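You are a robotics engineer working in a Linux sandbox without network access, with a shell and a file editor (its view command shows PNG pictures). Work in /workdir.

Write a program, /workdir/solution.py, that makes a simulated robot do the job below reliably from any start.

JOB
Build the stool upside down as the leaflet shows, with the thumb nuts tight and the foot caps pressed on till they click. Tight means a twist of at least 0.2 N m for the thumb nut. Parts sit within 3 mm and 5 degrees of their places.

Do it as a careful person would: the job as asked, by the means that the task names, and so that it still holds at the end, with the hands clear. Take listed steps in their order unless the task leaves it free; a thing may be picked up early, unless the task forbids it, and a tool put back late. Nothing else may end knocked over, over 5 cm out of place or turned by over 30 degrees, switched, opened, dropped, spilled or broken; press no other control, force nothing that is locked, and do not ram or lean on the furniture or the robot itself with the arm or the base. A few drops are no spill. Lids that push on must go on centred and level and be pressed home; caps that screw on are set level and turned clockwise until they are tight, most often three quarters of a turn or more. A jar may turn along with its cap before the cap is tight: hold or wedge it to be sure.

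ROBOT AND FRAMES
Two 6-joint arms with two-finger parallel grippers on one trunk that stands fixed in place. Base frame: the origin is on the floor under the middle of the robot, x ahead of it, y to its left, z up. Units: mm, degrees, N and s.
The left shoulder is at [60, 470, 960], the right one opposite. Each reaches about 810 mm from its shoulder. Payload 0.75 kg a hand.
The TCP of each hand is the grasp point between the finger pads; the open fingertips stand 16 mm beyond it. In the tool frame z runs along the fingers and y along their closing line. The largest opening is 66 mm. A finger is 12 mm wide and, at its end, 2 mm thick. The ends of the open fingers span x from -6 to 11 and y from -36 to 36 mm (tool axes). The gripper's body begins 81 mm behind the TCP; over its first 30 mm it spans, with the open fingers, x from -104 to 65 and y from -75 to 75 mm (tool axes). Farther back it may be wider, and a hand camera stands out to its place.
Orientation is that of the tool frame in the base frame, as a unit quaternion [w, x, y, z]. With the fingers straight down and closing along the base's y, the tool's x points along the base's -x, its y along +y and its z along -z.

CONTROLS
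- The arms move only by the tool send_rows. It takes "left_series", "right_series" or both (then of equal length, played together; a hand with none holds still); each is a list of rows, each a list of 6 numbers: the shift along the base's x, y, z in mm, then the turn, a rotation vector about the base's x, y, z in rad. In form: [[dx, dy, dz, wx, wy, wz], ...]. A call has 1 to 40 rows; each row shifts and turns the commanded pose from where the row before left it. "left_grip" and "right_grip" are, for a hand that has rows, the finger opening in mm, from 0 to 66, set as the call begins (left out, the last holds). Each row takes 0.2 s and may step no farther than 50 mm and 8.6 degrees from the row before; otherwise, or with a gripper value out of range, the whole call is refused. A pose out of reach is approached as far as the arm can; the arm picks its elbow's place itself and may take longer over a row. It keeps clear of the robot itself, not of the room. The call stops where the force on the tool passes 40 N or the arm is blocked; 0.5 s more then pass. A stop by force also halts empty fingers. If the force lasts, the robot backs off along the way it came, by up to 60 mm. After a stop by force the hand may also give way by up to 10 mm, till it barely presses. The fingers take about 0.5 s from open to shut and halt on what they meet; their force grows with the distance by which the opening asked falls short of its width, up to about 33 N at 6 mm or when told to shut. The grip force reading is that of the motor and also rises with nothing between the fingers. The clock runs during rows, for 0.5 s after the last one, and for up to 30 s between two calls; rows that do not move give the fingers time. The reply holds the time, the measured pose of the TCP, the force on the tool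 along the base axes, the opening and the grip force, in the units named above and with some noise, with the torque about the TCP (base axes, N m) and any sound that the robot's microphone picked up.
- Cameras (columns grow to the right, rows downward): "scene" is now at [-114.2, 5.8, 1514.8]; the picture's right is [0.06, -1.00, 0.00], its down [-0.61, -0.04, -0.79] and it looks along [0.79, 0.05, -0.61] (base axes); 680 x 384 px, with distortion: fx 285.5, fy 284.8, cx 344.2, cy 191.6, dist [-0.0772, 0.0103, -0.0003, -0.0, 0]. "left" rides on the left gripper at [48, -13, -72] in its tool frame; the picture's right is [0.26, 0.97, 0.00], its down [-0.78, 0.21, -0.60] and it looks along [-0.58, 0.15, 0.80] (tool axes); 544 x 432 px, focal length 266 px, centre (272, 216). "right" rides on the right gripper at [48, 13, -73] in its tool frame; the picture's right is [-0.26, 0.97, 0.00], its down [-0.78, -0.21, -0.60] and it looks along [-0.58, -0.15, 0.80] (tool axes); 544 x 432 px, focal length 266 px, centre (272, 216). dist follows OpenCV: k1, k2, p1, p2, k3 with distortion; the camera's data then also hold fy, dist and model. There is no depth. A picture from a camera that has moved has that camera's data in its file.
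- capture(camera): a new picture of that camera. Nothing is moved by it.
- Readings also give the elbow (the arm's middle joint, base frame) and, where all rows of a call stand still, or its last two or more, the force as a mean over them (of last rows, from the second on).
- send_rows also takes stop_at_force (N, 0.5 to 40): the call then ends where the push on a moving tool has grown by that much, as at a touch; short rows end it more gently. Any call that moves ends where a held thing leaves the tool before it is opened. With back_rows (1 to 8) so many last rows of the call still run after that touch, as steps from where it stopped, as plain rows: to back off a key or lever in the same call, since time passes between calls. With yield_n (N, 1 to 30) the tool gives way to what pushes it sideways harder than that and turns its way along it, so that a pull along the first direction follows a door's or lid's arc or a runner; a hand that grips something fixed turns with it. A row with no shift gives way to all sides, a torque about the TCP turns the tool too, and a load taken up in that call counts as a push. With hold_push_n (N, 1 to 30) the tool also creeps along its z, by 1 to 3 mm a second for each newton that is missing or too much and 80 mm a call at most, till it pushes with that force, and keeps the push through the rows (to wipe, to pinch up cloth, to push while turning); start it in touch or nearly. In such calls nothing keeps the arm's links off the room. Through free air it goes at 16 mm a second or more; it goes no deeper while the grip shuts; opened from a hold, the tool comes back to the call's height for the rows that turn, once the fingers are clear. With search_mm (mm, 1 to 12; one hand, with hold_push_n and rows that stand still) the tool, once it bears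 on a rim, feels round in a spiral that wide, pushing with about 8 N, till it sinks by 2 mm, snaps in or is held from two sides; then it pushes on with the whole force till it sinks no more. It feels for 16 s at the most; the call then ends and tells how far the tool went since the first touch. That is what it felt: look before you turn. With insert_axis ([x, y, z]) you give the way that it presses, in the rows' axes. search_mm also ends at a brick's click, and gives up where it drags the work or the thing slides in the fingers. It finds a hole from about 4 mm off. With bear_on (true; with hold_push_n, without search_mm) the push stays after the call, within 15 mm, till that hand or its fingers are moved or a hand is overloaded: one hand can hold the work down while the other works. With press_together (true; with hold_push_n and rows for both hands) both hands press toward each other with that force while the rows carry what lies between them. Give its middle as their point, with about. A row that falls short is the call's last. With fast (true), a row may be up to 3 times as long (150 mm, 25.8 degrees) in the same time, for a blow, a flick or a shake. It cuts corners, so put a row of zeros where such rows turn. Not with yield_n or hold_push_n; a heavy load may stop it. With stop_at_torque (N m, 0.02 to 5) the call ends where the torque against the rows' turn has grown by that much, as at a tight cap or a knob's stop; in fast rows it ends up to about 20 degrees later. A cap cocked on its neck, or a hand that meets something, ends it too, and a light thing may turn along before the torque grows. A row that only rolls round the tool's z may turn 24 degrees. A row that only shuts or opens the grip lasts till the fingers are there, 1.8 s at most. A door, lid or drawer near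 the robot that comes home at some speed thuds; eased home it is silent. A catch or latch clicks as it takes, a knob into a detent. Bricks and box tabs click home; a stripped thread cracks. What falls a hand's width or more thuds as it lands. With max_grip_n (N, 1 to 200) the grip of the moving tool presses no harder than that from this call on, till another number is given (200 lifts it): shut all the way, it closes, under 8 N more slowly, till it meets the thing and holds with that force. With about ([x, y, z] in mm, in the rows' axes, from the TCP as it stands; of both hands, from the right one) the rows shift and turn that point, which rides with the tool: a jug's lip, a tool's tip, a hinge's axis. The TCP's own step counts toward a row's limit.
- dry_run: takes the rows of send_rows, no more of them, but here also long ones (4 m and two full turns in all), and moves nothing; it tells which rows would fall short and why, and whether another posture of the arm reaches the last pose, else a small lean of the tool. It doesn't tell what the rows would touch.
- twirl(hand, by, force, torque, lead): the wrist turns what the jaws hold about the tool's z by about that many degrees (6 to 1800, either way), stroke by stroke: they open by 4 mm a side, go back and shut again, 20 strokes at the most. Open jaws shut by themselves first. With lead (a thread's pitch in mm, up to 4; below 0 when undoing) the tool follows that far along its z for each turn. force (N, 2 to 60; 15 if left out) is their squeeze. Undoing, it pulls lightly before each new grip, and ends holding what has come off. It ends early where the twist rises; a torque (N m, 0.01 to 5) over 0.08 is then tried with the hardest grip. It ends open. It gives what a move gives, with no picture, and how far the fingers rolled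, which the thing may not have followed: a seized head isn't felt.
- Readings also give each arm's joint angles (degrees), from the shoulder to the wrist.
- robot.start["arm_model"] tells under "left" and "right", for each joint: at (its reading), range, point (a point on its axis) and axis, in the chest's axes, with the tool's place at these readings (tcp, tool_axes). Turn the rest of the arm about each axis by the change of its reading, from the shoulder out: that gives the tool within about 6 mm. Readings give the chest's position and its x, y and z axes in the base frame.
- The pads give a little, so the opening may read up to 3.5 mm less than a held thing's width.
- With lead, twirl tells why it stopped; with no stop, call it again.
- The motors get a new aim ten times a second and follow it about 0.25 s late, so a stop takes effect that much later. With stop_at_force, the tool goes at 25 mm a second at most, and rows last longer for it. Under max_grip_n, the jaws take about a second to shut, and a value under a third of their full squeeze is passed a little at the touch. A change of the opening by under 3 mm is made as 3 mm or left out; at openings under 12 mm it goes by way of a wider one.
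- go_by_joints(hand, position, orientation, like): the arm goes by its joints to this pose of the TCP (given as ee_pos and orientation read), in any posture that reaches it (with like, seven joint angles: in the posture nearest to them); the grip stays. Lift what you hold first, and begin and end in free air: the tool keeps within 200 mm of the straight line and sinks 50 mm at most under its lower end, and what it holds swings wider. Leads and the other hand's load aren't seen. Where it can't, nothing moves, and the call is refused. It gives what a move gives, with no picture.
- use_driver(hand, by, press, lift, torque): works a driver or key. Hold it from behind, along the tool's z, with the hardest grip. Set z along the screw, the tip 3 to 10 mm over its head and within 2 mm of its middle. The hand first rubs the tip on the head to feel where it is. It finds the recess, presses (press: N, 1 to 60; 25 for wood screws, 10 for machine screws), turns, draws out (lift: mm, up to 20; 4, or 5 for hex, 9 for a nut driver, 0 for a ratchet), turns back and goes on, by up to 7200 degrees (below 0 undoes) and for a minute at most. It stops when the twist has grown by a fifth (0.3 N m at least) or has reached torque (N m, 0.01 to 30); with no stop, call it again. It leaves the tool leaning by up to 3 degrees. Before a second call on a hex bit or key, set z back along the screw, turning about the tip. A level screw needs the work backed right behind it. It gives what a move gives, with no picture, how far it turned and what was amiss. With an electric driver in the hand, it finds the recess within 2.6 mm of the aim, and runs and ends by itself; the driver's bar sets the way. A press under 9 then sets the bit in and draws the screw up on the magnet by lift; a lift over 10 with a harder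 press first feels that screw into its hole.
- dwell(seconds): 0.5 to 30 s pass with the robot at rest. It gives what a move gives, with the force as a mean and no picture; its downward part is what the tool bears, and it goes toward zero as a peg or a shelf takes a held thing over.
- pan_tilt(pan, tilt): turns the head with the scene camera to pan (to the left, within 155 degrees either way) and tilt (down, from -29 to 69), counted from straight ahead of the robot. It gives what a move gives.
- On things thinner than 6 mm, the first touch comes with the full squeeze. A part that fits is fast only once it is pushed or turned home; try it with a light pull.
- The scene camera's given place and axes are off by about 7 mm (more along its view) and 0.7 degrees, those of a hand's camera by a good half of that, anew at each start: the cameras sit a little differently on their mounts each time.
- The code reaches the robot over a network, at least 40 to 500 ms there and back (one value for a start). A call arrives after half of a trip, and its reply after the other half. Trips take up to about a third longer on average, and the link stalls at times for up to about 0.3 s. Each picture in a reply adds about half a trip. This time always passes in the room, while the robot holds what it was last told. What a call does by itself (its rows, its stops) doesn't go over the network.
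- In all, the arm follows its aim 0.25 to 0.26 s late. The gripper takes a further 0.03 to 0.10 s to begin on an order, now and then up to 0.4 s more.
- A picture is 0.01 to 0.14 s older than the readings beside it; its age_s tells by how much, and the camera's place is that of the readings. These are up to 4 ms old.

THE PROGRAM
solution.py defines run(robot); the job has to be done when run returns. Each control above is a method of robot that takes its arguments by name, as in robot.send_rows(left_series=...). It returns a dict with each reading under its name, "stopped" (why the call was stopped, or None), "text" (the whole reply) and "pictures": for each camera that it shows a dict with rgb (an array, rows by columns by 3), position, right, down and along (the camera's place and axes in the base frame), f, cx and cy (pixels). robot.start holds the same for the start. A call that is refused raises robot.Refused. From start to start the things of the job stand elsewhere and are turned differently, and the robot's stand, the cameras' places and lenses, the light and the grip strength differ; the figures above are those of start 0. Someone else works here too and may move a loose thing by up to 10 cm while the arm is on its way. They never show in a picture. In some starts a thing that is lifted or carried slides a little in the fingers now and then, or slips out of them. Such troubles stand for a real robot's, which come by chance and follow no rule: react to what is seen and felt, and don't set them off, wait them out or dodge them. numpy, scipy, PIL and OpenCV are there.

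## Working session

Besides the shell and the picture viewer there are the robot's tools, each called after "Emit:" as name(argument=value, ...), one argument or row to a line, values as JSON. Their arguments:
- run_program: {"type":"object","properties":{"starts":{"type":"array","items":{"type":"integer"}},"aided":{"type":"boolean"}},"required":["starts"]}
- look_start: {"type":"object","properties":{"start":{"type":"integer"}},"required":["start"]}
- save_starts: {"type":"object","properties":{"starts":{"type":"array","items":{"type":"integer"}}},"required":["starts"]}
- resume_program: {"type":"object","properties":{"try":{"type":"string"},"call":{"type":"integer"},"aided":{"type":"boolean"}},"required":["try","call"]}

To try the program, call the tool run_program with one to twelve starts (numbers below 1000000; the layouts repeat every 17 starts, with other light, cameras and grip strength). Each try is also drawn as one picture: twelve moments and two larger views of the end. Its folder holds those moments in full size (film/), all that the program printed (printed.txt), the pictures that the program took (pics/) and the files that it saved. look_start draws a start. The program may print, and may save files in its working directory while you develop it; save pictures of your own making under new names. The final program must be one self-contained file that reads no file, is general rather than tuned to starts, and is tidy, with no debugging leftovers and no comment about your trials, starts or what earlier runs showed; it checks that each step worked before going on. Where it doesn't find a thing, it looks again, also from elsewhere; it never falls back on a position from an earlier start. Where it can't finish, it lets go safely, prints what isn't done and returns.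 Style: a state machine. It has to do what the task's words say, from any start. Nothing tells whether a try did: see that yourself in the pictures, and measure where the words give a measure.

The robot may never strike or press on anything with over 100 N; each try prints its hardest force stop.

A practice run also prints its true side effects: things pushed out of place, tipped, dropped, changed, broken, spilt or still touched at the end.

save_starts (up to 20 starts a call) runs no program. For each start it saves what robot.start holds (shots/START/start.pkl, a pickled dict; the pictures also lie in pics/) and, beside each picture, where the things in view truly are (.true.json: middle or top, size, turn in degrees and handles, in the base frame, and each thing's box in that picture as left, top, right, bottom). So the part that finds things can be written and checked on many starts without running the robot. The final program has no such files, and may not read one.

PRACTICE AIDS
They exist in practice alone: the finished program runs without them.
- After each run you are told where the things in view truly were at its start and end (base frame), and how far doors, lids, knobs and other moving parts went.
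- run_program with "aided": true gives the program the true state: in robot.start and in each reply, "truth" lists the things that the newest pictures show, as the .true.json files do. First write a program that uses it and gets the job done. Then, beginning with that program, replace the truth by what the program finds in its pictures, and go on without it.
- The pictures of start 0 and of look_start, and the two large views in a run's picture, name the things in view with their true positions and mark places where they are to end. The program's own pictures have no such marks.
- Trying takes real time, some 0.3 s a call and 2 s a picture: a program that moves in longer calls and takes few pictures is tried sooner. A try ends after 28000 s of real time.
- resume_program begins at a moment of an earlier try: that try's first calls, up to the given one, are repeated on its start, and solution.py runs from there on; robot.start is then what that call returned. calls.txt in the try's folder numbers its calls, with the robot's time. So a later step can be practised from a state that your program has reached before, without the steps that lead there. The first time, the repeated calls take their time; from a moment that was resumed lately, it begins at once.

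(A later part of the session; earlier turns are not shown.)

```bash
cd /workdir && cat src/a_geom.py src/b_pic.py src/c_fit.py
```

```text
import enum
import itertools
import math

import cv2
import numpy as np
from scipy import linalg, ndimage, optimize
from scipy.spatial.transform import Rotation

X, Y, Z = np.eye(3)
TABLE_Z = 740.0


# ---------------------------------------------------------------- geometry

def unit(v):
    return v / np.maximum(np.linalg.norm(v, axis=-1, keepdims=True), 1e-12)


def turn(vector):
    return Rotation.from_rotvec(vector).as_matrix()


def turn_of(matrix):
    return Rotation.from_matrix(matrix).as_rotvec()


def spin(axis, degrees):
    return turn(unit(np.asarray(axis, float)) * np.radians(degrees))


def wrap(degrees, period=360.0):
    return (degrees + period / 2) % period - period / 2


def heading(v):
    return np.degrees(np.arctan2(v[1], v[0]))


def sigmoid(x):
    return 0.5 + 0.5 * np.tanh(x / 2)


class Pose:
    """A rigid placement: axes as the columns of r, origin at t."""

    def __init__(self, r=None, t=(0, 0, 0)):
        self.r = np.eye(3) if r is None else np.array(r, float)
        self.t = np.array(t, float)

    @staticmethod
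    def flat(x, y, z, yaw=0.0):
        return Pose(spin(Z, yaw), (x, y, z))

    def __mul__(self, other):
        return Pose(self.r @ other.r, self.r @ other.t + self.t)

    def __call__(self, points):
        return np.asarray(points, float) @ self.r.T + self.t

    @property
    def inv(self):
        return Pose(self.r.T, -self.r.T @ self.t)

    @property
    def yaw(self):
        return heading(self.r[:, 0])

    @property
    def lean(self):
        return np.degrees(np.arccos(np.clip(self.r[2, 2], -1, 1)))

    def shifted(self, shift):
        return Pose(self.r, self.t + shift)

    def nudged(self, twist):
        """Shifted and turned about its own origin, along the parent's axes."""
        return Pose(turn(twist[3:]) @ self.r, self.t + twist[:3])

    def minus(self, other):
        return np.r_[self.t - other.t, turn_of(self.r @ other.r.T)]


# ---------------------------------------------------------------- shapes

def circle(radius, centre=(0, 0), sides=32):
    a = np.arange(sides) * 2 * np.pi / sides
    return np.c_[np.cos(a), np.sin(a)] * radius * (1 + 3.3 / sides ** 2) + centre


def oblong(x0, x1, y0, y1):
    return np.array([[x0, y0], [x1, y0], [x1, y1], [x0, y1]], float)


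def rounded_square(half, radius, steps=5):
    corners = []
    for k in range(4):
        a = np.radians(90 * k + np.linspace(0, 90, steps))
        centre = (half - radius) * np.sign([np.cos(a[1]), np.sin(a[1])])
        corners.append(centre + radius * np.c_[np.cos(a), np.sin(a)])
    return np.vstack(corners)


class Solid:
    """A convex solid made of like outlines stacked along z."""

    def __init__(self, levels, paint, creases=False):
        self.paint = paint
        v = np.array([np.c_[ring, np.full(len(ring), z)] for ring, z in levels])
        m, n, _ = v.shape
        ahead = np.roll(v, -1, axis=1)
        sides = unit(np.cross(ahead[:-1] - v[:-1], v[1:] - v[:-1])).reshape(-1, 3)
        self.normals = np.vstack([sides, -Z, Z])
        self.offsets = np.r_[np.sum(sides * v[:-1].reshape(-1, 3), 1), -v[0, 0, 2], v[-1, 0, 2]]
        face = np.arange((m - 1) * n).reshape(m - 1, n)
        below = np.vstack([np.full(n, face.size), face])
        above = np.vstack([face, np.full(n, face.size + 1)])
        self.starts = np.vstack([v.reshape(-1, 3), v[:-1].reshape(-1, 3)])
        self.ends = np.vstack([ahead.reshape(-1, 3), v[1:].reshape(-1, 3)])
        self.left = np.r_[below.ravel(), np.roll(face, 1, axis=1).ravel()]
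        self.right = np.r_[above.ravel(), face.ravel()]
        bend = np.sum(self.normals[self.left] * self.normals[self.right], 1)
        self.sharp = (bend < 0.5) & creases
        self.corners = v.reshape(-1, 3)
        self.centre = self.corners.mean(0)
        self.radius = np.linalg.norm(self.corners - self.centre, axis=1).max()

    def edges(self, eye):
        """Edges that face the eye: their numbers, and whether each is an outline."""
        facing = self.normals @ eye > self.offsets
        outline = facing[self.left] != facing[self.right]
        index = np.flatnonzero(outline | (self.sharp & facing[self.left]))
        return index, outline[index]

    def hides(self, points, eye, grow=-0.15):
        """Which of the points it hides from the eye."""
        rays = eye - points
        along = np.clip(np.sum((self.centre - points) * rays, 1) / np.sum(rays ** 2, 1), 0, 1)
        gap = np.linalg.norm(points + along[:, None] * rays - self.centre, axis=1)
        near = np.flatnonzero(gap < self.radius + abs(grow))
        room = self.offsets + grow - points[near] @ self.normals.T
        rate = rays[near] @ self.normals.T
        cut = room / np.where(abs(rate) < 1e-9, 1e-9, rate)
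        first = np.where(rate <= -1e-9, cut, 0).max(1, initial=0)
        last = np.where(rate > -1e-9, cut, 1).min(1, initial=1)
        hidden = np.zeros(len(points), bool)
        hidden[near] = first < last
        return hidden


class Hole:
    """The upper rim of a hole."""

    def __init__(self, centre, radius, paint):
        self.paint = paint
        self.centre = np.array(centre, float)
        self.starts = np.c_[circle(radius, centre[:2]), np.full(32, centre[2])]
        self.ends = np.roll(self.starts, -1, axis=0)

    def edges(self, eye):
        count = len(self.starts) if eye[2] > self.centre[2] else 0
        return np.arange(count), np.zeros(count, bool)


def turned(profile, paint, centre=(0, 0), sides=32, creases=False):
    return Solid([(circle(r, centre, sides), z) for r, z in profile], paint, creases)


def prism(outline, z0, z1, paint, creases=True):
    return Solid([(outline, z0), (outline, z1)], paint, creases)


# ---------------------------------------------------------------- pictures

TABLE_CHROMA = np.array([-0.17, -0.10])


class Picture:
    """A pinhole picture, with the likelihood of each material at each pixel."""

    def __init__(self, data, cast=None):
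        self.f = float(data["f"])
        self.centre = np.array([data["cx"], data["cy"]]) - 0.5
        axes = np.array([data["right"], data["down"], data["along"]], float).T
        self.given = Pose(Rotation.from_matrix(axes).as_matrix(), data["position"])
        self.pose = self.given
        rgb = np.asarray(data["rgb"])
        self.size = np.array(rgb.shape[1::-1])
        if data.get("dist") is not None:
            lens = np.array([[self.f, 0, self.centre[0]], [0, data.get("fy", self.f), self.centre[1]], [0, 0, 1]])
            ideal = lens.copy()
            ideal[1, 1] = self.f
            rgb = cv2.undistort(rgb, lens, np.asarray(data["dist"], float), None, ideal)
        self.rgb = rgb.astype(np.float32)
        self.smooth = cv2.GaussianBlur(self.rgb, (0, 0), 0.6)
        self.blocked = np.zeros(rgb.shape[:2], np.uint8)
        self._sort_colours(cast)

    def _sort_colours(self, cast):
        soft = cv2.GaussianBlur(self.rgb, (0, 0), 0.9) + 4
        chroma = np.log(soft[..., [0, 2]] / soft[..., 1:2])
        self.grey = soft.mean(2)
        guess = TABLE_CHROMA + ((0.0, -0.09) if cast is None else cast)
        lit = (self.grey > 45) & (chroma[..., 0] < guess[0] + 0.09)
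        greens = chroma[lit & (np.linalg.norm(chroma - guess, axis=2) < 0.17)]
        self.cast = guess - TABLE_CHROMA
        if len(greens) > 4000:
            guess = np.median(greens, 0)
            self.cast = np.median(greens[np.linalg.norm(greens - guess, axis=1) < 0.07], 0) - TABLE_CHROMA
        red, blue = np.moveaxis(chroma - self.cast.astype(np.float32), 2, 0)
        green = sigmoid((-red - 0.075) / 0.02)
        wood = sigmoid((red - 0.10) / 0.025) * sigmoid((red + 0.52 * blue) / 0.018)
        gold = sigmoid((-blue - 0.17) / 0.03) * sigmoid((red + 0.03) / 0.025) * (1 - wood)
        neutral = np.clip(1 - green - wood - gold, 0, 1)
        self.level = float(np.percentile(self.grey[green > 0.5], 70)) if np.sum(green > 0.5) > 4000 else 110.0
        self.paint = {"green": green, "wood": wood, "gold": gold, "steel": neutral,
                      "black": (1 - green) * sigmoid((0.62 * self.level - self.grey) / 6) * (1 - wood * (self.grey > 30)),
                      "dark": -np.log(self.grey) / 1.2}

    def project(self, points, pose=None):
        seen = (pose or self.pose).inv(points)
        return seen[..., :2] / np.maximum(seen[..., 2:], 1e-3) * self.f + self.centre

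    def rays(self, pixels):
        flat = (np.asarray(pixels, float) - self.centre) / self.f
        return np.concatenate([flat, np.ones_like(flat[..., :1])], -1) @ self.pose.r.T

    def on_level(self, pixels, z):
        rays = self.rays(pixels)
        return self.pose.t + rays * ((z - self.pose.t[2]) / np.minimum(rays[..., 2:], -1e-3))

    def shows(self, pixels, margin=3):
        inside = np.all((pixels > margin) & (pixels < self.size - 1 - margin), -1)
        return inside & (read_at(self.blocked, pixels) == 0)

    def block(self, corners, margin=2):
        """Marks what a convex thing with these corners covers."""
        seen = self.pose.inv(corners)
        if np.sum(seen[:, 2] > 5) < 3:
            return
        seen[:, 2] = np.maximum(seen[:, 2], 5)
        hull = cv2.convexHull(np.clip(self.project(self.pose(seen)), -2e4, 2e4).round().astype(np.int32))
        cv2.fillConvexPoly(self.blocked, hull, 1)
        cv2.polylines(self.blocked, [hull], True, 1, 2 * margin + 1)

    def seek(self, pixels, normals, outline, paint, reach):
        """How far along each normal the edge lies, and how far that is to be trusted."""
        steps = np.arange(-reach - 4, reach + 4.01, 0.5)
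        line = pixels[:, None] + steps[None, :, None] * normals[:, None]
        across = normals[:, None, ::-1] * (0.9, -0.9)
        colour = sum(read_at(self.smooth, line + k * across) for k in (-1, 0, 1)) / 3
        slope = np.linalg.norm(np.gradient(colour, 0.5, axis=1), axis=2)
        strength = slope / np.sqrt(colour.mean(2) + 20)
        inner = np.cumsum(read_at(self.paint[paint], line), 1)
        drop = np.zeros_like(inner)
        drop[:, 6:-6] = (2 * inner[:, 6:-6] - inner[:, :-12] - inner[:, 12:]) / 6
        peak = (slope >= np.roll(slope, 1, 1)) & (slope > np.roll(slope, -1, 1)) & (abs(steps) <= reach)
        clear = strength / (strength + 0.8)
        merit = np.where(outline[:, None], np.clip(drop - 0.12, 0, 0.6) / 0.6 * np.sqrt(clear), 0.7 * clear * (strength > 0.3))
        merit = merit * peak * (1 - 0.5 * (steps / reach) ** 2)
        best = np.clip(merit.argmax(1), 2, len(steps) - 3)
        rows = np.arange(len(pixels))
        before, top, after = (slope[rows, best + k] for k in (-2, 0, 2))
        shift = steps[best] + np.clip(0.5 * (after - before) / np.maximum(2 * top - before - after, 1e-6), -0.5, 0.5)
        usable = self.shows(pixels + normals * shift[:, None])
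        return shift, merit[rows, best] * usable


def read_at(image, pixels):
    flat = np.asarray(pixels, np.float32).reshape(-1, 2)
    count = len(flat)
    padded = np.zeros((count // 1024 + 1, 1024, 2), np.float32)
    padded.reshape(-1, 2)[:count] = flat
    values = cv2.remap(image, padded, None, cv2.INTER_LINEAR, borderMode=cv2.BORDER_REPLICATE)
    return values.reshape((-1,) + image.shape[2:])[:count].reshape(np.shape(pixels)[:-1] + image.shape[2:])


# ---------------------------------------------------------------- fitting shapes to pictures

class Edges:
    """Points on a shape's edges, each with the line in a picture on which it was found."""

    def __init__(self, picture, shape, pose, reach, screens=(), step=3.0):
        eye = pose.inv(picture.pose.t)
        found = [self._sample(part, eye, picture.f / step) for part in shape]
        self.part = np.concatenate([np.full(len(f[0]), k) for k, f in enumerate(found)])
        self.edge, self.along, self.points, tangents, self.outline = (np.concatenate(c) for c in zip(*found))
        world = pose(self.points)
        self.pixels = picture.project(world)
        keep = picture.shows(self.pixels) & (picture.pose.inv(world)[:, 2] > 15)
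        for other, place in [(shape, pose), *screens]:
            index = np.flatnonzero(keep)
            local, other_eye = place.inv(world[index]), place.inv(picture.pose.t)
            for part in other:
                if isinstance(part, Solid):
                    keep[index[part.hides(local, other_eye)]] = False
        ahead = picture.project(pose(self.points + 0.05 * tangents))
        normals = unit((ahead - self.pixels)[:, ::-1] * (1, -1))
        inward = np.array([part.centre for part in shape])[self.part] - self.points
        inward = picture.project(pose(self.points + 0.05 * unit(inward))) - self.pixels
        self.normals = normals * -np.sign(np.sum(normals * inward, 1))[:, None]
        self.shift, self.weight = np.zeros((2, len(world)))
        self._keep(keep)
        paints = np.array([part.paint for part in shape])[self.part]
        for paint in np.unique(paints):
            k = paints == paint
            self.shift[k], self.weight[k] = picture.seek(self.pixels[k], self.normals[k], self.outline[k], paint, reach)
        self.expected = len(self.points)
        self._keep(self.weight > 0.05)
        self.pixels = self.pixels + self.normals * self.shift[:, None]

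    @staticmethod
    def _sample(part, eye, density):
        index, outline = part.edges(eye)
        a, b = part.starts[index], part.ends[index]
        length = np.minimum(np.linalg.norm(unit(a - eye) - unit(b - eye), axis=1) * density, 60)
        ends = np.cumsum(length)
        total = length.sum()
        count = max(int(total), min(int(2.5 * total), 20))
        marks = (np.arange(count) + 0.5) * total / max(count, 1)
        k = np.searchsorted(ends, marks)
        along = 1 - (ends[k] - marks) / length[k]
        return index[k], along, a[k] + along[:, None] * (b - a)[k], unit(b - a)[k], outline[k]

    def _keep(self, keep):
        for name in ("part", "edge", "along", "points", "outline", "pixels", "normals", "shift", "weight"):
            setattr(self, name, getattr(self, name)[keep])

    def misfit(self, picture, pose, camera=None):
        return np.sum((picture.project(pose(self.points), camera) - self.pixels) * self.normals, 1)

    def support(self, picture, pose):
        """The share of the edges in view that the picture bears out."""
        return np.sum((abs(self.misfit(picture, pose)) < 1.0) & (self.weight > 0.2)) / max(self.expected, 1)

    def equations(self, picture, pose, scale):
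        """Normal equations for a shift and turn of the shape; a common thickening of its outline is left free."""
        world = pose(self.points)
        seen = picture.pose.inv(world)
        slope = np.c_[self.normals, -np.sum(self.normals * seen[:, :2], 1) / seen[:, 2]] * picture.f / seen[:, 2:]
        slope = slope @ picture.pose.r.T
        rows = np.c_[slope, np.cross(world - pose.t, slope), self.outline]
        misfit = self.misfit(picture, pose)
        weight = self.weight / (1 + (misfit / scale) ** 2) / (0.6 * max(scale, 0.5)) ** 2
        weight *= (1 + len(weight) / 12) ** -0.6
        normal, pull = rows.T @ (rows * weight[:, None]), rows.T @ (weight * misfit)
        share = normal[:6, 6] / (normal[6, 6] + 0.25 ** -2)
        return normal[:6, :6] - np.outer(share, normal[6, :6]), pull[:6] - share * pull[6]
```

```bash
cd /workdir && cat src/d_kin.py src/e_parts.py src/f_belief.py
```

```text
# ---------------------------------------------------------------- the arm's links

SIDES = {"left": 1, "right": -1}
UPPER_ARM, FOREARM, HAND = np.array([59.55, 0, 300.0]), 300.0, 199.72
TOOL_AXES = np.array([-Z, Y, X]).T
DOWN = np.diag([-1.0, 1.0, -1.0])
JOINT_LOW = np.array([-175, -104, 2, -175, -105, -175.0])
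JOINT_HIGH = np.array([175, 70, 178, 175, 126, 175.0])


def about(axis, degrees):
    """A turn about the x (0), y (1) or z (2) axis."""
    c, s = math.cos(math.radians(degrees)), math.sin(math.radians(degrees))
    if axis == 0:
        return np.array([[1, 0, 0], [0, c, -s], [0, s, c]])
    if axis == 1:
        return np.array([[c, 0, s], [0, 1, 0], [-s, 0, c]])
    return np.array([[c, -s, 0], [s, c, 0], [0, 0, 1]])


class Links:
    """Where the links of an arm lie. Both arms count their angles like the right one's waist."""

    def __init__(self, shoulder, q):
        waist = about(2, q[0])
        self.elbow = shoulder + waist @ about(1, q[1]) @ UPPER_ARM
        fore = waist @ about(1, q[1] + q[2] - 90)
        self.wrist = self.elbow + FOREARM * fore[:, 0]
        hand = fore @ about(0, q[3]) @ about(1, q[4])
        self.tool = Pose(hand @ about(0, q[5]) @ TOOL_AXES, self.wrist + HAND * hand[:, 0])
        self.axes = np.array([Z, waist[:, 1], waist[:, 1], fore[:, 0], hand[:, 1], hand[:, 0]])
        self.pivots = np.array([shoulder, shoulder, self.elbow, self.wrist, self.wrist, self.wrist])

    def rates(self, point):
        """The shift of a point on the hand and its turn, for each degree of each joint."""
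        return np.radians(np.c_[np.cross(self.axes, point - self.pivots), self.axes].T)

    def loads(self):
        """The torque of the arm's own weight on each joint, in N m."""
        centres = [0.3 * self.pivots[0] + 0.7 * self.elbow, 0.37 * self.elbow + 0.63 * self.wrist,
                   self.tool((-10, 0, -122))]
        moments = [np.cross(c - self.pivots, -Z) * weight for c, weight in zip(centres, (7.8e-3, 7.4e-3, 7e-3))]
        moments[0][2:] = 0
        moments[1][3:] = 0
        return np.sum(sum(moments) * self.axes, 1)


def solve_joints(shoulder, tool, near=None):
    """The angles that give this pose, elbow up; None where the wrist is out of reach."""
    d = tool.t - HAND * tool.r[:, 2] - shoulder
    span, upper = np.linalg.norm(d), np.linalg.norm(UPPER_ARM)
    if not 100 < span < upper + FOREARM - 0.5:
        return None
    rise = math.degrees(math.asin(d[2] / span))
    kink = math.degrees(math.atan2(UPPER_ARM[0], UPPER_ARM[2]))
    at_shoulder = math.degrees(math.acos((upper ** 2 + span ** 2 - FOREARM ** 2) / (2 * upper * span)))
    at_wrist = math.degrees(math.acos((FOREARM ** 2 + span ** 2 - upper ** 2) / (2 * FOREARM * span)))
    q1, q2, pitch = heading(d), 90 - kink - rise - at_shoulder, at_wrist - rise
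    m = (about(2, q1) @ about(1, pitch)).T @ tool.r @ TOOL_AXES.T
    q4, q5, q6 = np.degrees([math.atan2(m[1, 0], -m[2, 0]), math.acos(np.clip(m[0, 0], -1, 1)), math.atan2(m[0, 1], m[0, 2])])
    q = np.array([q1, q2, pitch + 90 - q2, q4, q5, q6])
    if near is not None:
        options = [q, q * (1, 1, 1, 1, -1, 1) + (0, 0, 0, 180, 0, 180)]
        q = min((near + wrap(o - near) for o in options), key=lambda o: np.abs(o - near).sum())
    return q


# ---------------------------------------------------------------- the parts

SEAT_HALF, SEAT_TOP, STUD_TOP, STUD_AT, POST_AT = 150.0, 22.0, 42.0, 70.0, 125.0
POST_TOP, PLATE_TOP, STRAP_TOP, WASHER_TOP, NUT_TOP, CAP_TOP = 178.0, 3.0, 5.0, 2.0, 17.0, 24.0
PLATE_HOLE = np.array([55.0, 55.0, 0.0])
CORNERS = [(1, 1), (-1, 1), (-1, -1), (1, -1)]


def seat_shape():
    levels = [(2, 0), (0, 2), (0, SEAT_TOP - 2), (2, SEAT_TOP)]
    shape = [Solid([(rounded_square(SEAT_HALF - inset, 12 - inset), z) for inset, z in levels], "wood")]
    for corner in np.array(CORNERS):
        shape.append(turned([(3, SEAT_TOP), (3, STUD_TOP - 0.8), (2.2, STUD_TOP)], "steel", corner * STUD_AT, 16))
    for corner, place in itertools.product(np.array(CORNERS), ((125, 49), (49, 125))):
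        shape.append(turned([(2, SEAT_TOP), (2, 29), (0.8, 31)], "steel", corner * place, 8))
    return shape


def leg_shape():
    plate = np.array([[8, 8], [82, 8], [82, 66], [66, 82], [8, 82]], float)
    return [prism(rounded_square(8, 1.2, 2), 0, POST_TOP, "gold"),
            prism(oblong(8, 88, -7.8, 7.8), 0, 15.8, "gold"), prism(oblong(-7.8, 7.8, 8, 88), 0, 15.8, "gold"),
            prism(plate, 0, PLATE_TOP, "gold"), Hole(PLATE_HOLE + PLATE_TOP * Z, 3.4, "gold"),
            Hole((76, 0, 16), 2.3, "gold"), Hole((0, 76, 16), 2.3, "gold")]


SHAPES = {
    "seat": seat_shape(),
    "leg": leg_shape(),
    "strap": [prism(oblong(-85, 85, -12, 12), 0, STRAP_TOP, "black", False),
              *(Hole((x, 0, STRAP_TOP), 4.4, "black") for x in (-STUD_AT, STUD_AT))],
    "washer": [turned([(10, 0), (10, WASHER_TOP)], "steel"), Hole((0, 0, WASHER_TOP), 3.5, "steel")],
    "nut": [turned([(13, 7), (13, NUT_TOP - 1), (12, NUT_TOP)], "black"), turned([(7, 0), (7, 7)], "black"),
            Hole((0, 0, NUT_TOP), 3.4, "black")],
    "cap": [Solid([(oblong(-w, w, -w, w), z) for w, z in ((11, 0), (11, CAP_TOP - 1), (10, CAP_TOP))], "black")],
}


# ---------------------------------------------------------------- what is known, and how well

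def spread(shift, tilt, yaw=None):
    """Standard deviations of a pose, from mm along its three axes and degrees."""
    return np.r_[np.broadcast_to(shift, 3), np.radians([tilt, tilt, tilt if yaw is None else yaw])]


def carried(pose_r, lever):
    """Maps a shift and turn in the given axes to the shift and turn of a point at the end of the lever."""
    rates = np.zeros((6, 6))
    rates[:3, :3] = rates[3:, 3:] = pose_r
    rates[:3, 3:] = np.cross(pose_r.T, lever).T
    return rates


class Belief:
    """A Kalman filter over the errors of the arms and the poses of the things."""

    def __init__(self):
        self.cov = np.zeros((0, 0))
        self.members = []

    def add(self, member, sigmas):
        count = len(self.cov)
        member.block = np.arange(count, count + len(sigmas))
        self.cov = np.pad(self.cov, (0, len(sigmas)))
        self.members.append(member)
        self.fade(member.block, sigmas)

    def fade(self, block, sigmas, kept=0.0):
        """Forgets all but a share of what was learnt about these entries."""
        self.cov[block] *= kept
        self.cov[:, block] *= kept
        self.cov[block, block] += (1 - kept ** 2) * np.square(sigmas)

    def correct(self, change):
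        for member in self.members:
            member.correct(change[member.block])

    def between(self, thing, camera):
        """How the thing moves in the camera's view with each entry."""
        origin = thing.place.t
        return thing.rates(origin, len(self.cov)) - camera.rates(origin, len(self.cov))

    def blur(self, thing, camera, picture, cov):
        """By how many pixels the thing may be off in the picture."""
        rates = self.between(thing, camera)
        place, local = thing.place, rates @ cov @ rates.T
        points = place(np.vstack([part.starts[::max(len(part.starts) // 6, 1)] for part in thing.shape[:4]]))
        points = points[picture.shows(picture.project(points), -150)]
        worst = 0.0
        for point in points:
            lever = carried(np.eye(3), point - place.t)[:3]
            worst = max(worst, np.sqrt(np.trace(lever @ local @ lever.T) / 2) / max(np.linalg.norm(point - picture.pose.t), 60))
        return worst * picture.f

    def fit(self, picture, camera, things, screens, hints=None):
        """Fits the things to the picture and learns from those that it bears out. Returns their support."""
        support = {}
        while things:
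            total, cov, found = self._converge(picture, camera, things, screens, hints or {})
            support.update({t: e.support(picture, t.place) for t, e in found.items() if e.expected >= 12})
            doubted = [t for t in things if t in support and support[t] < t.least_support]
            if not doubted:
                self.cov = (cov + cov.T) / 2
                break
            self.correct(-total)
            picture.pose = camera.place
            things = [t for t in things if t not in doubted]
        return support

    def _converge(self, picture, camera, things, screens, hints):
        total, cov = np.zeros(len(self.cov)), self.cov
        widest = {t: 26.0 for t in things}
        for stage in range(7):
            reach = {t: float(np.clip(round(2.5 * self.blur(t, camera, picture, cov) + 1.5), 2 + (stage == 0), widest[t])) for t in things}
            if stage:
                reach = {t: max(reach[t], round(0.35 * widest[t])) for t in things}
            widest = {t: max(2.0, round(0.7 * reach[t])) for t in things}
            found = {}
            for t in things:
                others = [(s.shape, s.place) for s in screens if s is not t]
                found[t] = Edges(picture, t.shape, hints.get(t, t.place) if stage == 0 else t.place, reach[t], others)
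            used = [t for t in things if found[t].expected >= 12 and len(found[t].points) >= 5]
            if not used:
                break
            for step in range(3):
                rates = np.vstack([self.between(t, camera) for t in used])
                scales = [200 if stage + step == 0 and t in hints else reach[t] * (0.4, 0.28, 0.22)[step] for t in used]
                normals, pulls = zip(*(found[t].equations(picture, t.place, s) for t, s in zip(used, scales)))
                normal, lead = linalg.block_diag(*normals), self.cov @ rates.T
                gain = np.linalg.solve(np.eye(len(rates)) + rates @ lead @ normal, lead.T).T
                change = gain @ (normal @ rates @ total - np.concatenate(pulls))
                self.correct(change - total)
                total, picture.pose = change, camera.place
            cov = self.cov - gain @ normal @ lead.T
            if max(reach.values()) <= 2:
                break
        return total, cov, found


class Thing:
    """Something with a pose relative to what bears it: the table, the seat or a hand."""

    def __init__(self, kind, pose, bearer=None):
        self.kind, self.pose, self.bearer = kind, pose, bearer
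        self.shape = SHAPES.get(kind, [])
        self.least_support = 0.3

    @property
    def place(self):
        return self.bearer.place * self.pose if self.bearer else self.pose

    def correct(self, change):
        self.pose = self.pose.nudged(change)

    def rates(self, point, size):
        rates = self.bearer.rates(point, size) if self.bearer else np.zeros((6, size))
        rates[:, self.block] += carried(self.bearer.place.r if self.bearer else np.eye(3), point - self.place.t)
        return rates
```

```bash
cd /workdir && cat src/g_arm.py dev/base2.py dev/lib.py dev/t2.py
```

```text
# ---------------------------------------------------------------- an arm with its hand and camera

GRIP = np.array([3.0, 0.0, 14.0])
FINGER_EDGES = [((8.13, 2.34, 16), (17.41, 22.43, -30), 0.5, 16), ((8, 0, 16.3), (-1, 0, 16.3), 0.85, 6),
                ((-1.79, 0, 16), (-25.75, 6.71, -50), 0.95, 20)]
FINGER_HULLS = [np.array([(8.2, 0, 16.3), (-1.9, 0, 16.3), (8.2, 2.3, 16.3), (-1.9, 2.3, 16.3), (-30, 7.9, -62), (-19, 34, -62),
                          (17.4, 22.4, -30), (21, 3.8, -21), (20, 8, -62), (20, 34, -62)]),
                np.array([(x, y, z) for x, z in ((20, -38), (26, -41), (30, -46), (32, -52), (29, -66), (0, -66)) for y in (7, 25)])]
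OFFSETS, BASE, FLEX, WRIST, LOCAL = slice(0, 6), slice(6, 12), slice(12, 18), slice(18, 24), slice(24, 30)
LOCAL_SPREAD = spread(0.6, 0.12)
USUAL_LOADS = np.array([0, 6.5, 3.4, 0, 0.15, 0])


def quaternion_pose(position, q):
    return Pose(Rotation.from_quat([q[1], q[2], q[3], q[0]]).as_matrix(), position)


class Arm:
    """Knows where the hand truly is from the readings, and makes up for the friction of the joints."""

    def __init__(self, name, start, belief):
        self.name, self.side, self.belief = name, SIDES[name], belief
        self.shoulder = np.array([60.0, 470.0 * self.side, 960.0])
        self.signs = np.array([-self.side, 1, 1, -self.side, 1, -self.side])
        self.errors = np.zeros(30)
        belief.add(self, np.r_[1.8, 1.2, 1.2, 4, 3, 5, spread(2.5, 0.2, 0.01), 0, 0.15, 0.3, 1.5, 1.5, 0, spread(0.8, 0.2), LOCAL_SPREAD])
        self.q = None
        self.read(start)
        self.aim = self.q.copy()
        self.bias, self.slack_gain = np.zeros(6), np.ones(6)
        self.doubt = np.tile(np.diag([0.3 ** 2, 0.2 ** 2]), (6, 1, 1))
        picture = Picture(start["pictures"][name])
        self.cast = picture.cast
        self.given_mount = quaternion_pose(start[name + "_ee_pos"], start[name + "_orientation"]).inv * picture.given
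        self.camera = Thing("camera", self.given_mount, self)
        belief.add(self.camera, np.zeros(6))
        self.held = None

    # readings

    def read(self, reply):
        told = np.array(reply[self.name + "_joint angles"])[[0, 1, 3, 4, 5, 6]] * self.signs
        self.width, self.squeeze = reply[self.name + "_gripper_width"], reply[self.name + "_gripper_force"]
        self.force = np.array(reply[self.name + "_wrist_force"])
        self.note(quaternion_pose(reply[self.name + "_ee_pos"], reply[self.name + "_orientation"]), told, 0.04)

    def note(self, tool, told, sigma):
        """Takes the joint angles from a reading of the tool's pose and a coarser one of their own."""
        links = Links(self.shoulder, told)
        scale = 1 / spread(0.06, 0.035)
        rows = np.vstack([links.rates(links.tool.t) * scale[:, None], np.eye(6) / sigma])
        q = told + np.linalg.lstsq(rows, np.r_[tool.minus(links.tool) * scale, np.zeros(6)], rcond=None)[0]
        if self.q is not None:
            kept = math.exp(-np.linalg.norm((q - self.q) * (1, 1, 0.7, 0.5, 0.5, 0.3)) / 20)
            self.belief.fade(self.block[LOCAL], LOCAL_SPREAD, kept)
            self.errors[LOCAL] *= kept
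        self.q = q
        self.correct(0)

    # the true pose

    def correct(self, change):
        if np.any(change) or np.isscalar(change):
            self.errors += change
            self.place = self.true_pose(self.q)

    def true_links(self, q):
        loads = Links(self.shoulder, q).loads() - USUAL_LOADS
        return Links(self.shoulder, q + self.errors[OFFSETS] + self.errors[FLEX] * loads), loads

    def true_pose(self, q):
        base = Pose(None, self.shoulder).nudged(self.errors[BASE]) * Pose(None, -self.shoulder)
        return (base * self.true_links(q)[0].tool * Pose().nudged(self.errors[WRIST])).nudged(self.errors[LOCAL])

    def rates(self, point, size):
        links, loads = self.true_links(self.q)
        joints, lever = links.rates(point), point - self.place.t
        rates = np.zeros((6, size))
        rates[:, self.block] = np.c_[joints, carried(np.eye(3), point - self.shoulder), joints * loads,
                                     carried(self.place.r, lever), carried(np.eye(3), lever)]
        return rates

    def joints_for(self, tool, near, exact=True):
        """The readings at which the tool truly has this pose; None if it is out of reach."""
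        offsets = self.errors[OFFSETS]
        goal = tool
        for _ in range(3 if exact else 1):
            q = solve_joints(self.shoulder, goal, None if near is None else near + offsets)
            if q is None:
                return None
            near = q - offsets
            if exact:
                goal = goal.nudged(tool.minus(self.true_pose(near)))
        return near

    # the camera

    def finger_points(self):
        points, tangents = [], []
        for side, (a, b, share, count) in itertools.product((1, -1), FINGER_EDGES):
            a, b = ((np.array(p) + (0, self.width / 2, 0)) * (1, side, 1) for p in (a, b))
            points.append(a + (b - a) * np.linspace(0.06, share, count)[:, None])
            tangents.append(np.tile(unit(b - a), (count, 1)))
        return np.vstack(points), np.vstack(tangents)

    def find_mount(self, picture):
        """Finds where the camera sits on the hand from the outline of the fingers. Returns how well that fits."""
        points, tangents = self.finger_points()
        inner = np.c_[np.full(len(points), 5.0), np.sign(points[:, 1]) * (self.width / 2 + 4), np.minimum(points[:, 2], 10) - 3]

        def outline(mount):
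            pixels = picture.project(points, mount)
            normals = unit((picture.project(points + 0.01 * tangents, mount) - pixels)[:, ::-1] * (1, -1))
            return pixels, normals * -np.sign(np.sum(normals * (picture.project(inner, mount) - pixels), 1))[:, None]

        pixels, normals = outline(self.given_mount)
        shown = picture.shows(pixels, 10)
        shifts = np.array(list(itertools.product(np.arange(-14.0, 15), repeat=3)))
        tried = picture.project(points[shown] - shifts[:, None], self.given_mount)
        dark = cv2.GaussianBlur(picture.paint["dark"], (0, 0), 1.5)
        contrast = read_at(dark, tried - 2 * normals[shown]) - read_at(dark, tried + 2 * normals[shown])
        error = np.r_[shifts[np.argmax(np.clip(contrast, 0, 0.5).sum(1) - 0.01 * np.sum(shifts ** 2, 1))], 0, 0, 0]
        for reach in (7, 4, 2.5):
            pixels, normals = outline(self.given_mount.nudged(error))
            shift, weight = picture.seek(pixels, normals, np.ones(len(pixels), bool), "dark", reach)
            pixels = pixels + normals * shift[:, None]

            def misfit(e):
                off = np.sum((picture.project(points, self.given_mount.nudged(e)) - pixels) * normals, 1)
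                return np.r_[off * np.sqrt(weight) * 8 / reach, e / spread(6.0, 0.3)]

            error = optimize.least_squares(misfit, error, loss="soft_l1", x_scale=spread(1.0, 0.3)).x
        self.camera.pose = self.given_mount.nudged(error)
        return np.mean((abs(shift) < 1) & (weight > 0.2))

    def develop(self, data):
        """A picture from the hand's camera, placed where it truly was taken and with the fingers masked."""
        picture = Picture(data, self.cast)
        self.cast = picture.cast
        self.note(picture.given * self.given_mount.inv, self.q, 1.0)
        picture.pose = self.camera.place
        for hull, side in itertools.product(FINGER_HULLS, (1, -1)):
            picture.block(self.place((hull + (0, self.width / 2, 0)) * (1, side, 1)))
        return picture

    # friction

    def band(self, q):
        """For each joint, where it comes to rest relative to its aim: the middle and half the width."""
        load = Links(self.shoulder, q).loads()[1]
        middle = np.array([0, 0.55 + 0.13 * load, 0.35, 0, 0, 0]) + self.bias
        return middle, np.array([0.15, 0.3 + 0.125 * load, 0.45, 0.2, 0.27, 0.22])

    def aims_along(self, path):
        """Aims that take the joints through these angles, and which way each joint is pushed at the end."""
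        aims, before, push = [], self.q, np.zeros(6)
        for q in path:
            moved = abs(q - before) > 0.03
            push = np.where(moved, np.sign(q - before), push)
            before = np.where(moved, q, before)
            middle, slack = self.band(q)
            aims.append(q - middle + push * slack * self.slack_gain)
        return aims, push

    def learn(self, goal, push, travel):
        """Takes in by how much the pushed joints missed their goal in free air."""
        slack = self.band(goal)[1]
        for k in range(6):
            self.doubt[k, 0, 0] += min(0.03 + 0.06 * travel, 0.3) ** 2
            if push[k]:
                row = np.array([1, -push[k] * slack[k]])
                gain = self.doubt[k] @ row / (row @ self.doubt[k] @ row + min(0.05 + 0.02 * travel, 0.15) ** 2)
                miss = np.clip(self.q[k] - goal[k], -1, 1)
                self.bias[k] += gain[0] * miss
                self.slack_gain[k] = np.clip(self.slack_gain[k] + gain[1] * miss, 0.5, 1.8)
                self.doubt[k] -= np.outer(gain, row @ self.doubt[k])

    def rows(self, aims):
        """The rows that lead the command through these aims, cut up where a step is too long."""
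        rows = []
        for aim in aims:
            for count in itertools.count(1):
                poses = [Links(self.shoulder, self.aim + (aim - self.aim) * k / count).tool for k in range(count + 1)]
                steps = np.array([b.minus(a) for a, b in zip(poses, poses[1:])])
                if np.all(np.linalg.norm(steps[:, :3], axis=1) < 49) and np.all(np.linalg.norm(steps[:, 3:], axis=1) < 0.148):
                    break
            rows += steps.tolist()
            self.aim = aim
        return rows

import pickle, builtins, time
np.set_printoptions(precision=2,suppress=True,linewidth=220)
def dbg(*a):
    with open('dbg.txt','a') as f: builtins.print(*a,file=f)
def q2R(q): return Rotation.from_quat([q[1],q[2],q[3],q[0]]).as_matrix()
def R2q(R):
    q=Rotation.from_matrix(R).as_quat(); return [float(q[3]),float(q[0]),float(q[1]),float(q[2])]
class Rig:
    def __init__(s,robot):
        s.r=robot; s.last=robot.start; s.log=[('start',robot.start)]
        s.sh={h:np.array([60,470*k,960.]) for h,k in SIDES.items()}
        s.aim={h:solve_joints(s.sh[h],Pose(DOWN,s.last[h+'_ee_pos'])) for h in SIDES}
    def q(s,h):
        k=SIDES[h]; q=np.array(s.last[h+'_joint angles'])[[0,1,3,4,5,6]]*(-k,1,1,-k,1,-k)
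        return (q+solve_joints(s.sh[h],Pose(q2R(s.last[h+'_orientation']),s.last[h+'_ee_pos']),q))/2
    def rec(s,tag,r,h=None):
        s.last=r; r['aim']={k:v.copy() for k,v in s.aim.items()}; r['q']={k:s.q(k) for k in SIDES}; s.log.append((tag,r))
        if h: dbg(tag,h[0],r['time'],'q',s.q(h).round(),'e',s.q(h)-s.aim[h],'F',r[h+'_wrist_force'],r['stopped'] or '')
        return r
    def rows(s,h,qs):
        P=[Links(s.sh[h],q).tool for q in [s.aim[h]]+list(qs)]; s.aim[h]=np.array(qs[-1],float)
        return [[float(v) for v in b.minus(a)] for a,b in zip(P,P[1:])]
    def path(s,h,q,still=0):
        for n in range(1,40):
            qs=[s.aim[h]+(q-s.aim[h])*(i+1)/n for i in range(n)]
            P=[Links(s.sh[h],x).tool for x in [s.aim[h]]+qs]; d=np.array([b.minus(a) for a,b in zip(P,P[1:])])
            if np.linalg.norm(d[:,:3],axis=1).max()<40 and np.linalg.norm(d[:,3:],axis=1).max()<.145: break
        return qs+[q]*still
    def moveq(s,h,q,still=0,tag='move',grip=None,**kw):
        a={h+'_series':s.rows(h,s.path(h,q,still))}
        if grip is not None: a[h+'_grip']=grip
        return s.rec(tag,s.r.send_rows(**a,**kw),h)
    def move(s,h,P,**kw): return s.moveq(h,solve_joints(s.sh[h],P,s.aim[h]),**kw)
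    def gbj(s,h,P,tag='gbj'):
        s.aim[h]=solve_joints(s.sh[h],P,s.aim[h]); k=SIDES[h]; like=np.insert(s.aim[h]*(-k,1,1,-k,1,-k),2,0)
        r=s.r.go_by_joints(hand=h,position=[float(v) for v in P.t],orientation=R2q(P.r),like=[float(v) for v in like]); return s.rec(tag,r,h)
    def cap(s,c,tag='cap'):
        r=s.r.capture(camera=c); s.log.append((tag,r)); return r
    def save(s): pickle.dump(s.log,open('log.pkl','wb'))
def extra(r): return [l for l in r['text'].split('\n') if not l.startswith(('left_','right_','time','chest','head'))]
import glob,pickle,json,os,sys
for _f in sorted(glob.glob('/workdir/src/[a-x]_*.py')): exec(compile(open(_f).read(),_f,'exec'))
exec(open("/workdir/dev/models.py").read())
np.set_printoptions(precision=2,suppress=True,linewidth=200)
def q2R(q): return Rotation.from_quat([q[1],q[2],q[3],q[0]]).as_matrix()
def crude_block(p):
    m=(p.paint['finger']>0.5).astype('uint8'); m=cv2.morphologyEx(m,cv2.MORPH_OPEN,np.ones((5,5)))
    n,l,st,_=cv2.connectedComponentsWithStats(m)
    p.blocked=cv2.dilate(np.isin(l,[i for i in range(1,n) if st[i,4]>9000]).astype('uint8'),np.ones((9,9)))
def draw(p,items,k=2,cam=None):
    im=cv2.resize(p.rgb.astype('uint8'),None,fx=k,fy=k,interpolation=cv2.INTER_CUBIC)
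    for e,pose in items:
        uv=p.project(pose(e.points),cam); r=e.misfit(p,pose,cam)
        for u,rr in zip(uv,r):
            x,y=((u+.5)*k).astype(int)
            if 0<=x<im.shape[1] and 0<=y<im.shape[0]: im[y,x]=(0,255,255) if abs(rr)<.7 else (255,0,255)
    return im
def tile(ims,out,cols=2,rot=True):
    ims=[i[::-1,::-1] if rot else i for i in ims]
    h=max(i.shape[0] for i in ims);w=max(i.shape[1] for i in ims);rows=(len(ims)+cols-1)//cols
    W=np.zeros((h*rows,w*cols,3),'uint8')
    for j,i in enumerate(ims): W[j//cols*h:j//cols*h+i.shape[0],j%cols*w:j%cols*w+i.shape[1]]=i
    cv2.imwrite(out,W[...,::-1])
def load_views(run):
    L=pickle.load(open(run+'/log.pkl','rb')); V=[]; last=L[0][1]
    for tag,r in L:
        if 'left_ee_pos' in r: last=r; ltag=tag
        if tag=='cap':
            for c,d in r['pictures'].items():
                if c!='scene': V.append((c,d,last,ltag))
    return L,V
def cam_fit(p,bodies,scheds=((30,12),(20,6),(10,3),(5,1.5),(3,.7),(3,.5)),sig=np.r_[15,15,15,.08,.08,.08]):
    P0=p.pose
    for reach,sc in scheds:
        E=[(Edges(p,[q for q in m if reach<12 or q.paint!='steel'],ps,reach,[b for b in bodies if b[0] is not m or b[1] is not ps]),ps) for m,ps in bodies]
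        base=p.pose; w=np.concatenate([e.weight for e,_ in E])**.5
        def res(x):
            c=base.nudged(x); r=np.concatenate([e.misfit(p,ps,c) for e,ps in E])/sc
            return np.r_[w*np.sign(r)*np.sqrt(np.log1p(r*r)),c.minus(P0)/sig]
        p.pose=base.nudged(optimize.least_squares(res,np.zeros(6),x_scale=[1,1,1,.005,.005,.005],max_nfev=12).x)
    return E
def zoom(p,items,centre,half=(45,35),k=8,found=True):
    x0,y0=(np.array(centre)-half).astype(int); w,h=2*half[0],2*half[1]
    A=np.array([[1/k,0,x0+.5/k-.5],[0,1/k,y0+.5/k-.5]])
    im=cv2.warpAffine(p.rgb,A,(w*k,h*k),flags=cv2.INTER_CUBIC|cv2.WARP_INVERSE_MAP); im=np.clip(255*(np.clip(im,0,255)/255)**.8,0,255).astype('uint8')
    T=lambda u:tuple(int(round(a)) for a in (u-(x0,y0)+.5)*k-.5)
    for e,pose in items:
        for u,m in zip(p.project(pose(e.points)),e.pixels):
            if abs(u-centre).max()<400:
                if found: cv2.circle(im,T(m),1,(255,0,255),-1)
                cv2.circle(im,T(u),1,(0,255,255),-1)
    return im
exec(open('/workdir/dev/lib.py').read())
import time
for run in sys.argv[1:]:
  L=pickle.load(open(f'runs/{run}/log.pkl','rb')); st=L[0][1]
  B=Belief(); table=Thing('table',Pose(None,(0,0,740))); B.add(table,spread((0,0,10),0))
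  A={h:Arm(h,st,B) for h in SIDES}
  for h in SIDES:
    t=time.time(); s=A[h].find_mount(Picture(st['pictures'][h])); print(h,s,A[h].camera.pose.minus(A[h].given_mount)*[1,1,1,57,57,57],time.time()-t)
  T=[]
  for k,P in truth_bodies(L+pickle.load(open('runs/003_start1/log.pkl','rb'))):
    t=Thing(k,table.place.inv*P,table); B.add(t,spread((4,4,.15),.1,2)); T.append(t); t.P0=P
  for tag,r in L:
    if 'left_ee_pos' in r:
        for a in A.values(): a.read(r)
        ltag=tag
    elif tag=='cap' and ltag in('rand','dwell'):
        h=list(r['pictures'])[0]; a=A[h]; t=time.time(); p=a.develop(r['pictures'][h]); P0=a.place
        vis=[t for t in T if p.shows(p.project(t.place(t.shape[0].corners))).any() and np.linalg.norm(t.place.t-p.pose.t)<450]
        s=B.fit(p,a.camera,vis,[t for t in T if t.kind in('seat','leg')])
        print(h[0],a.place.minus(P0)*[1,1,1,57,57,57],' '.join('%s%.2f'%(t.kind[:2],v) for t,v in s.items()),'%.1fs'%(time.time()-t))
  for a in A.values(): print(a.errors.reshape(5,6))
  for t in T: print(t.kind,t.place.minus(t.P0)*[1,1,1,57,57,57])
```

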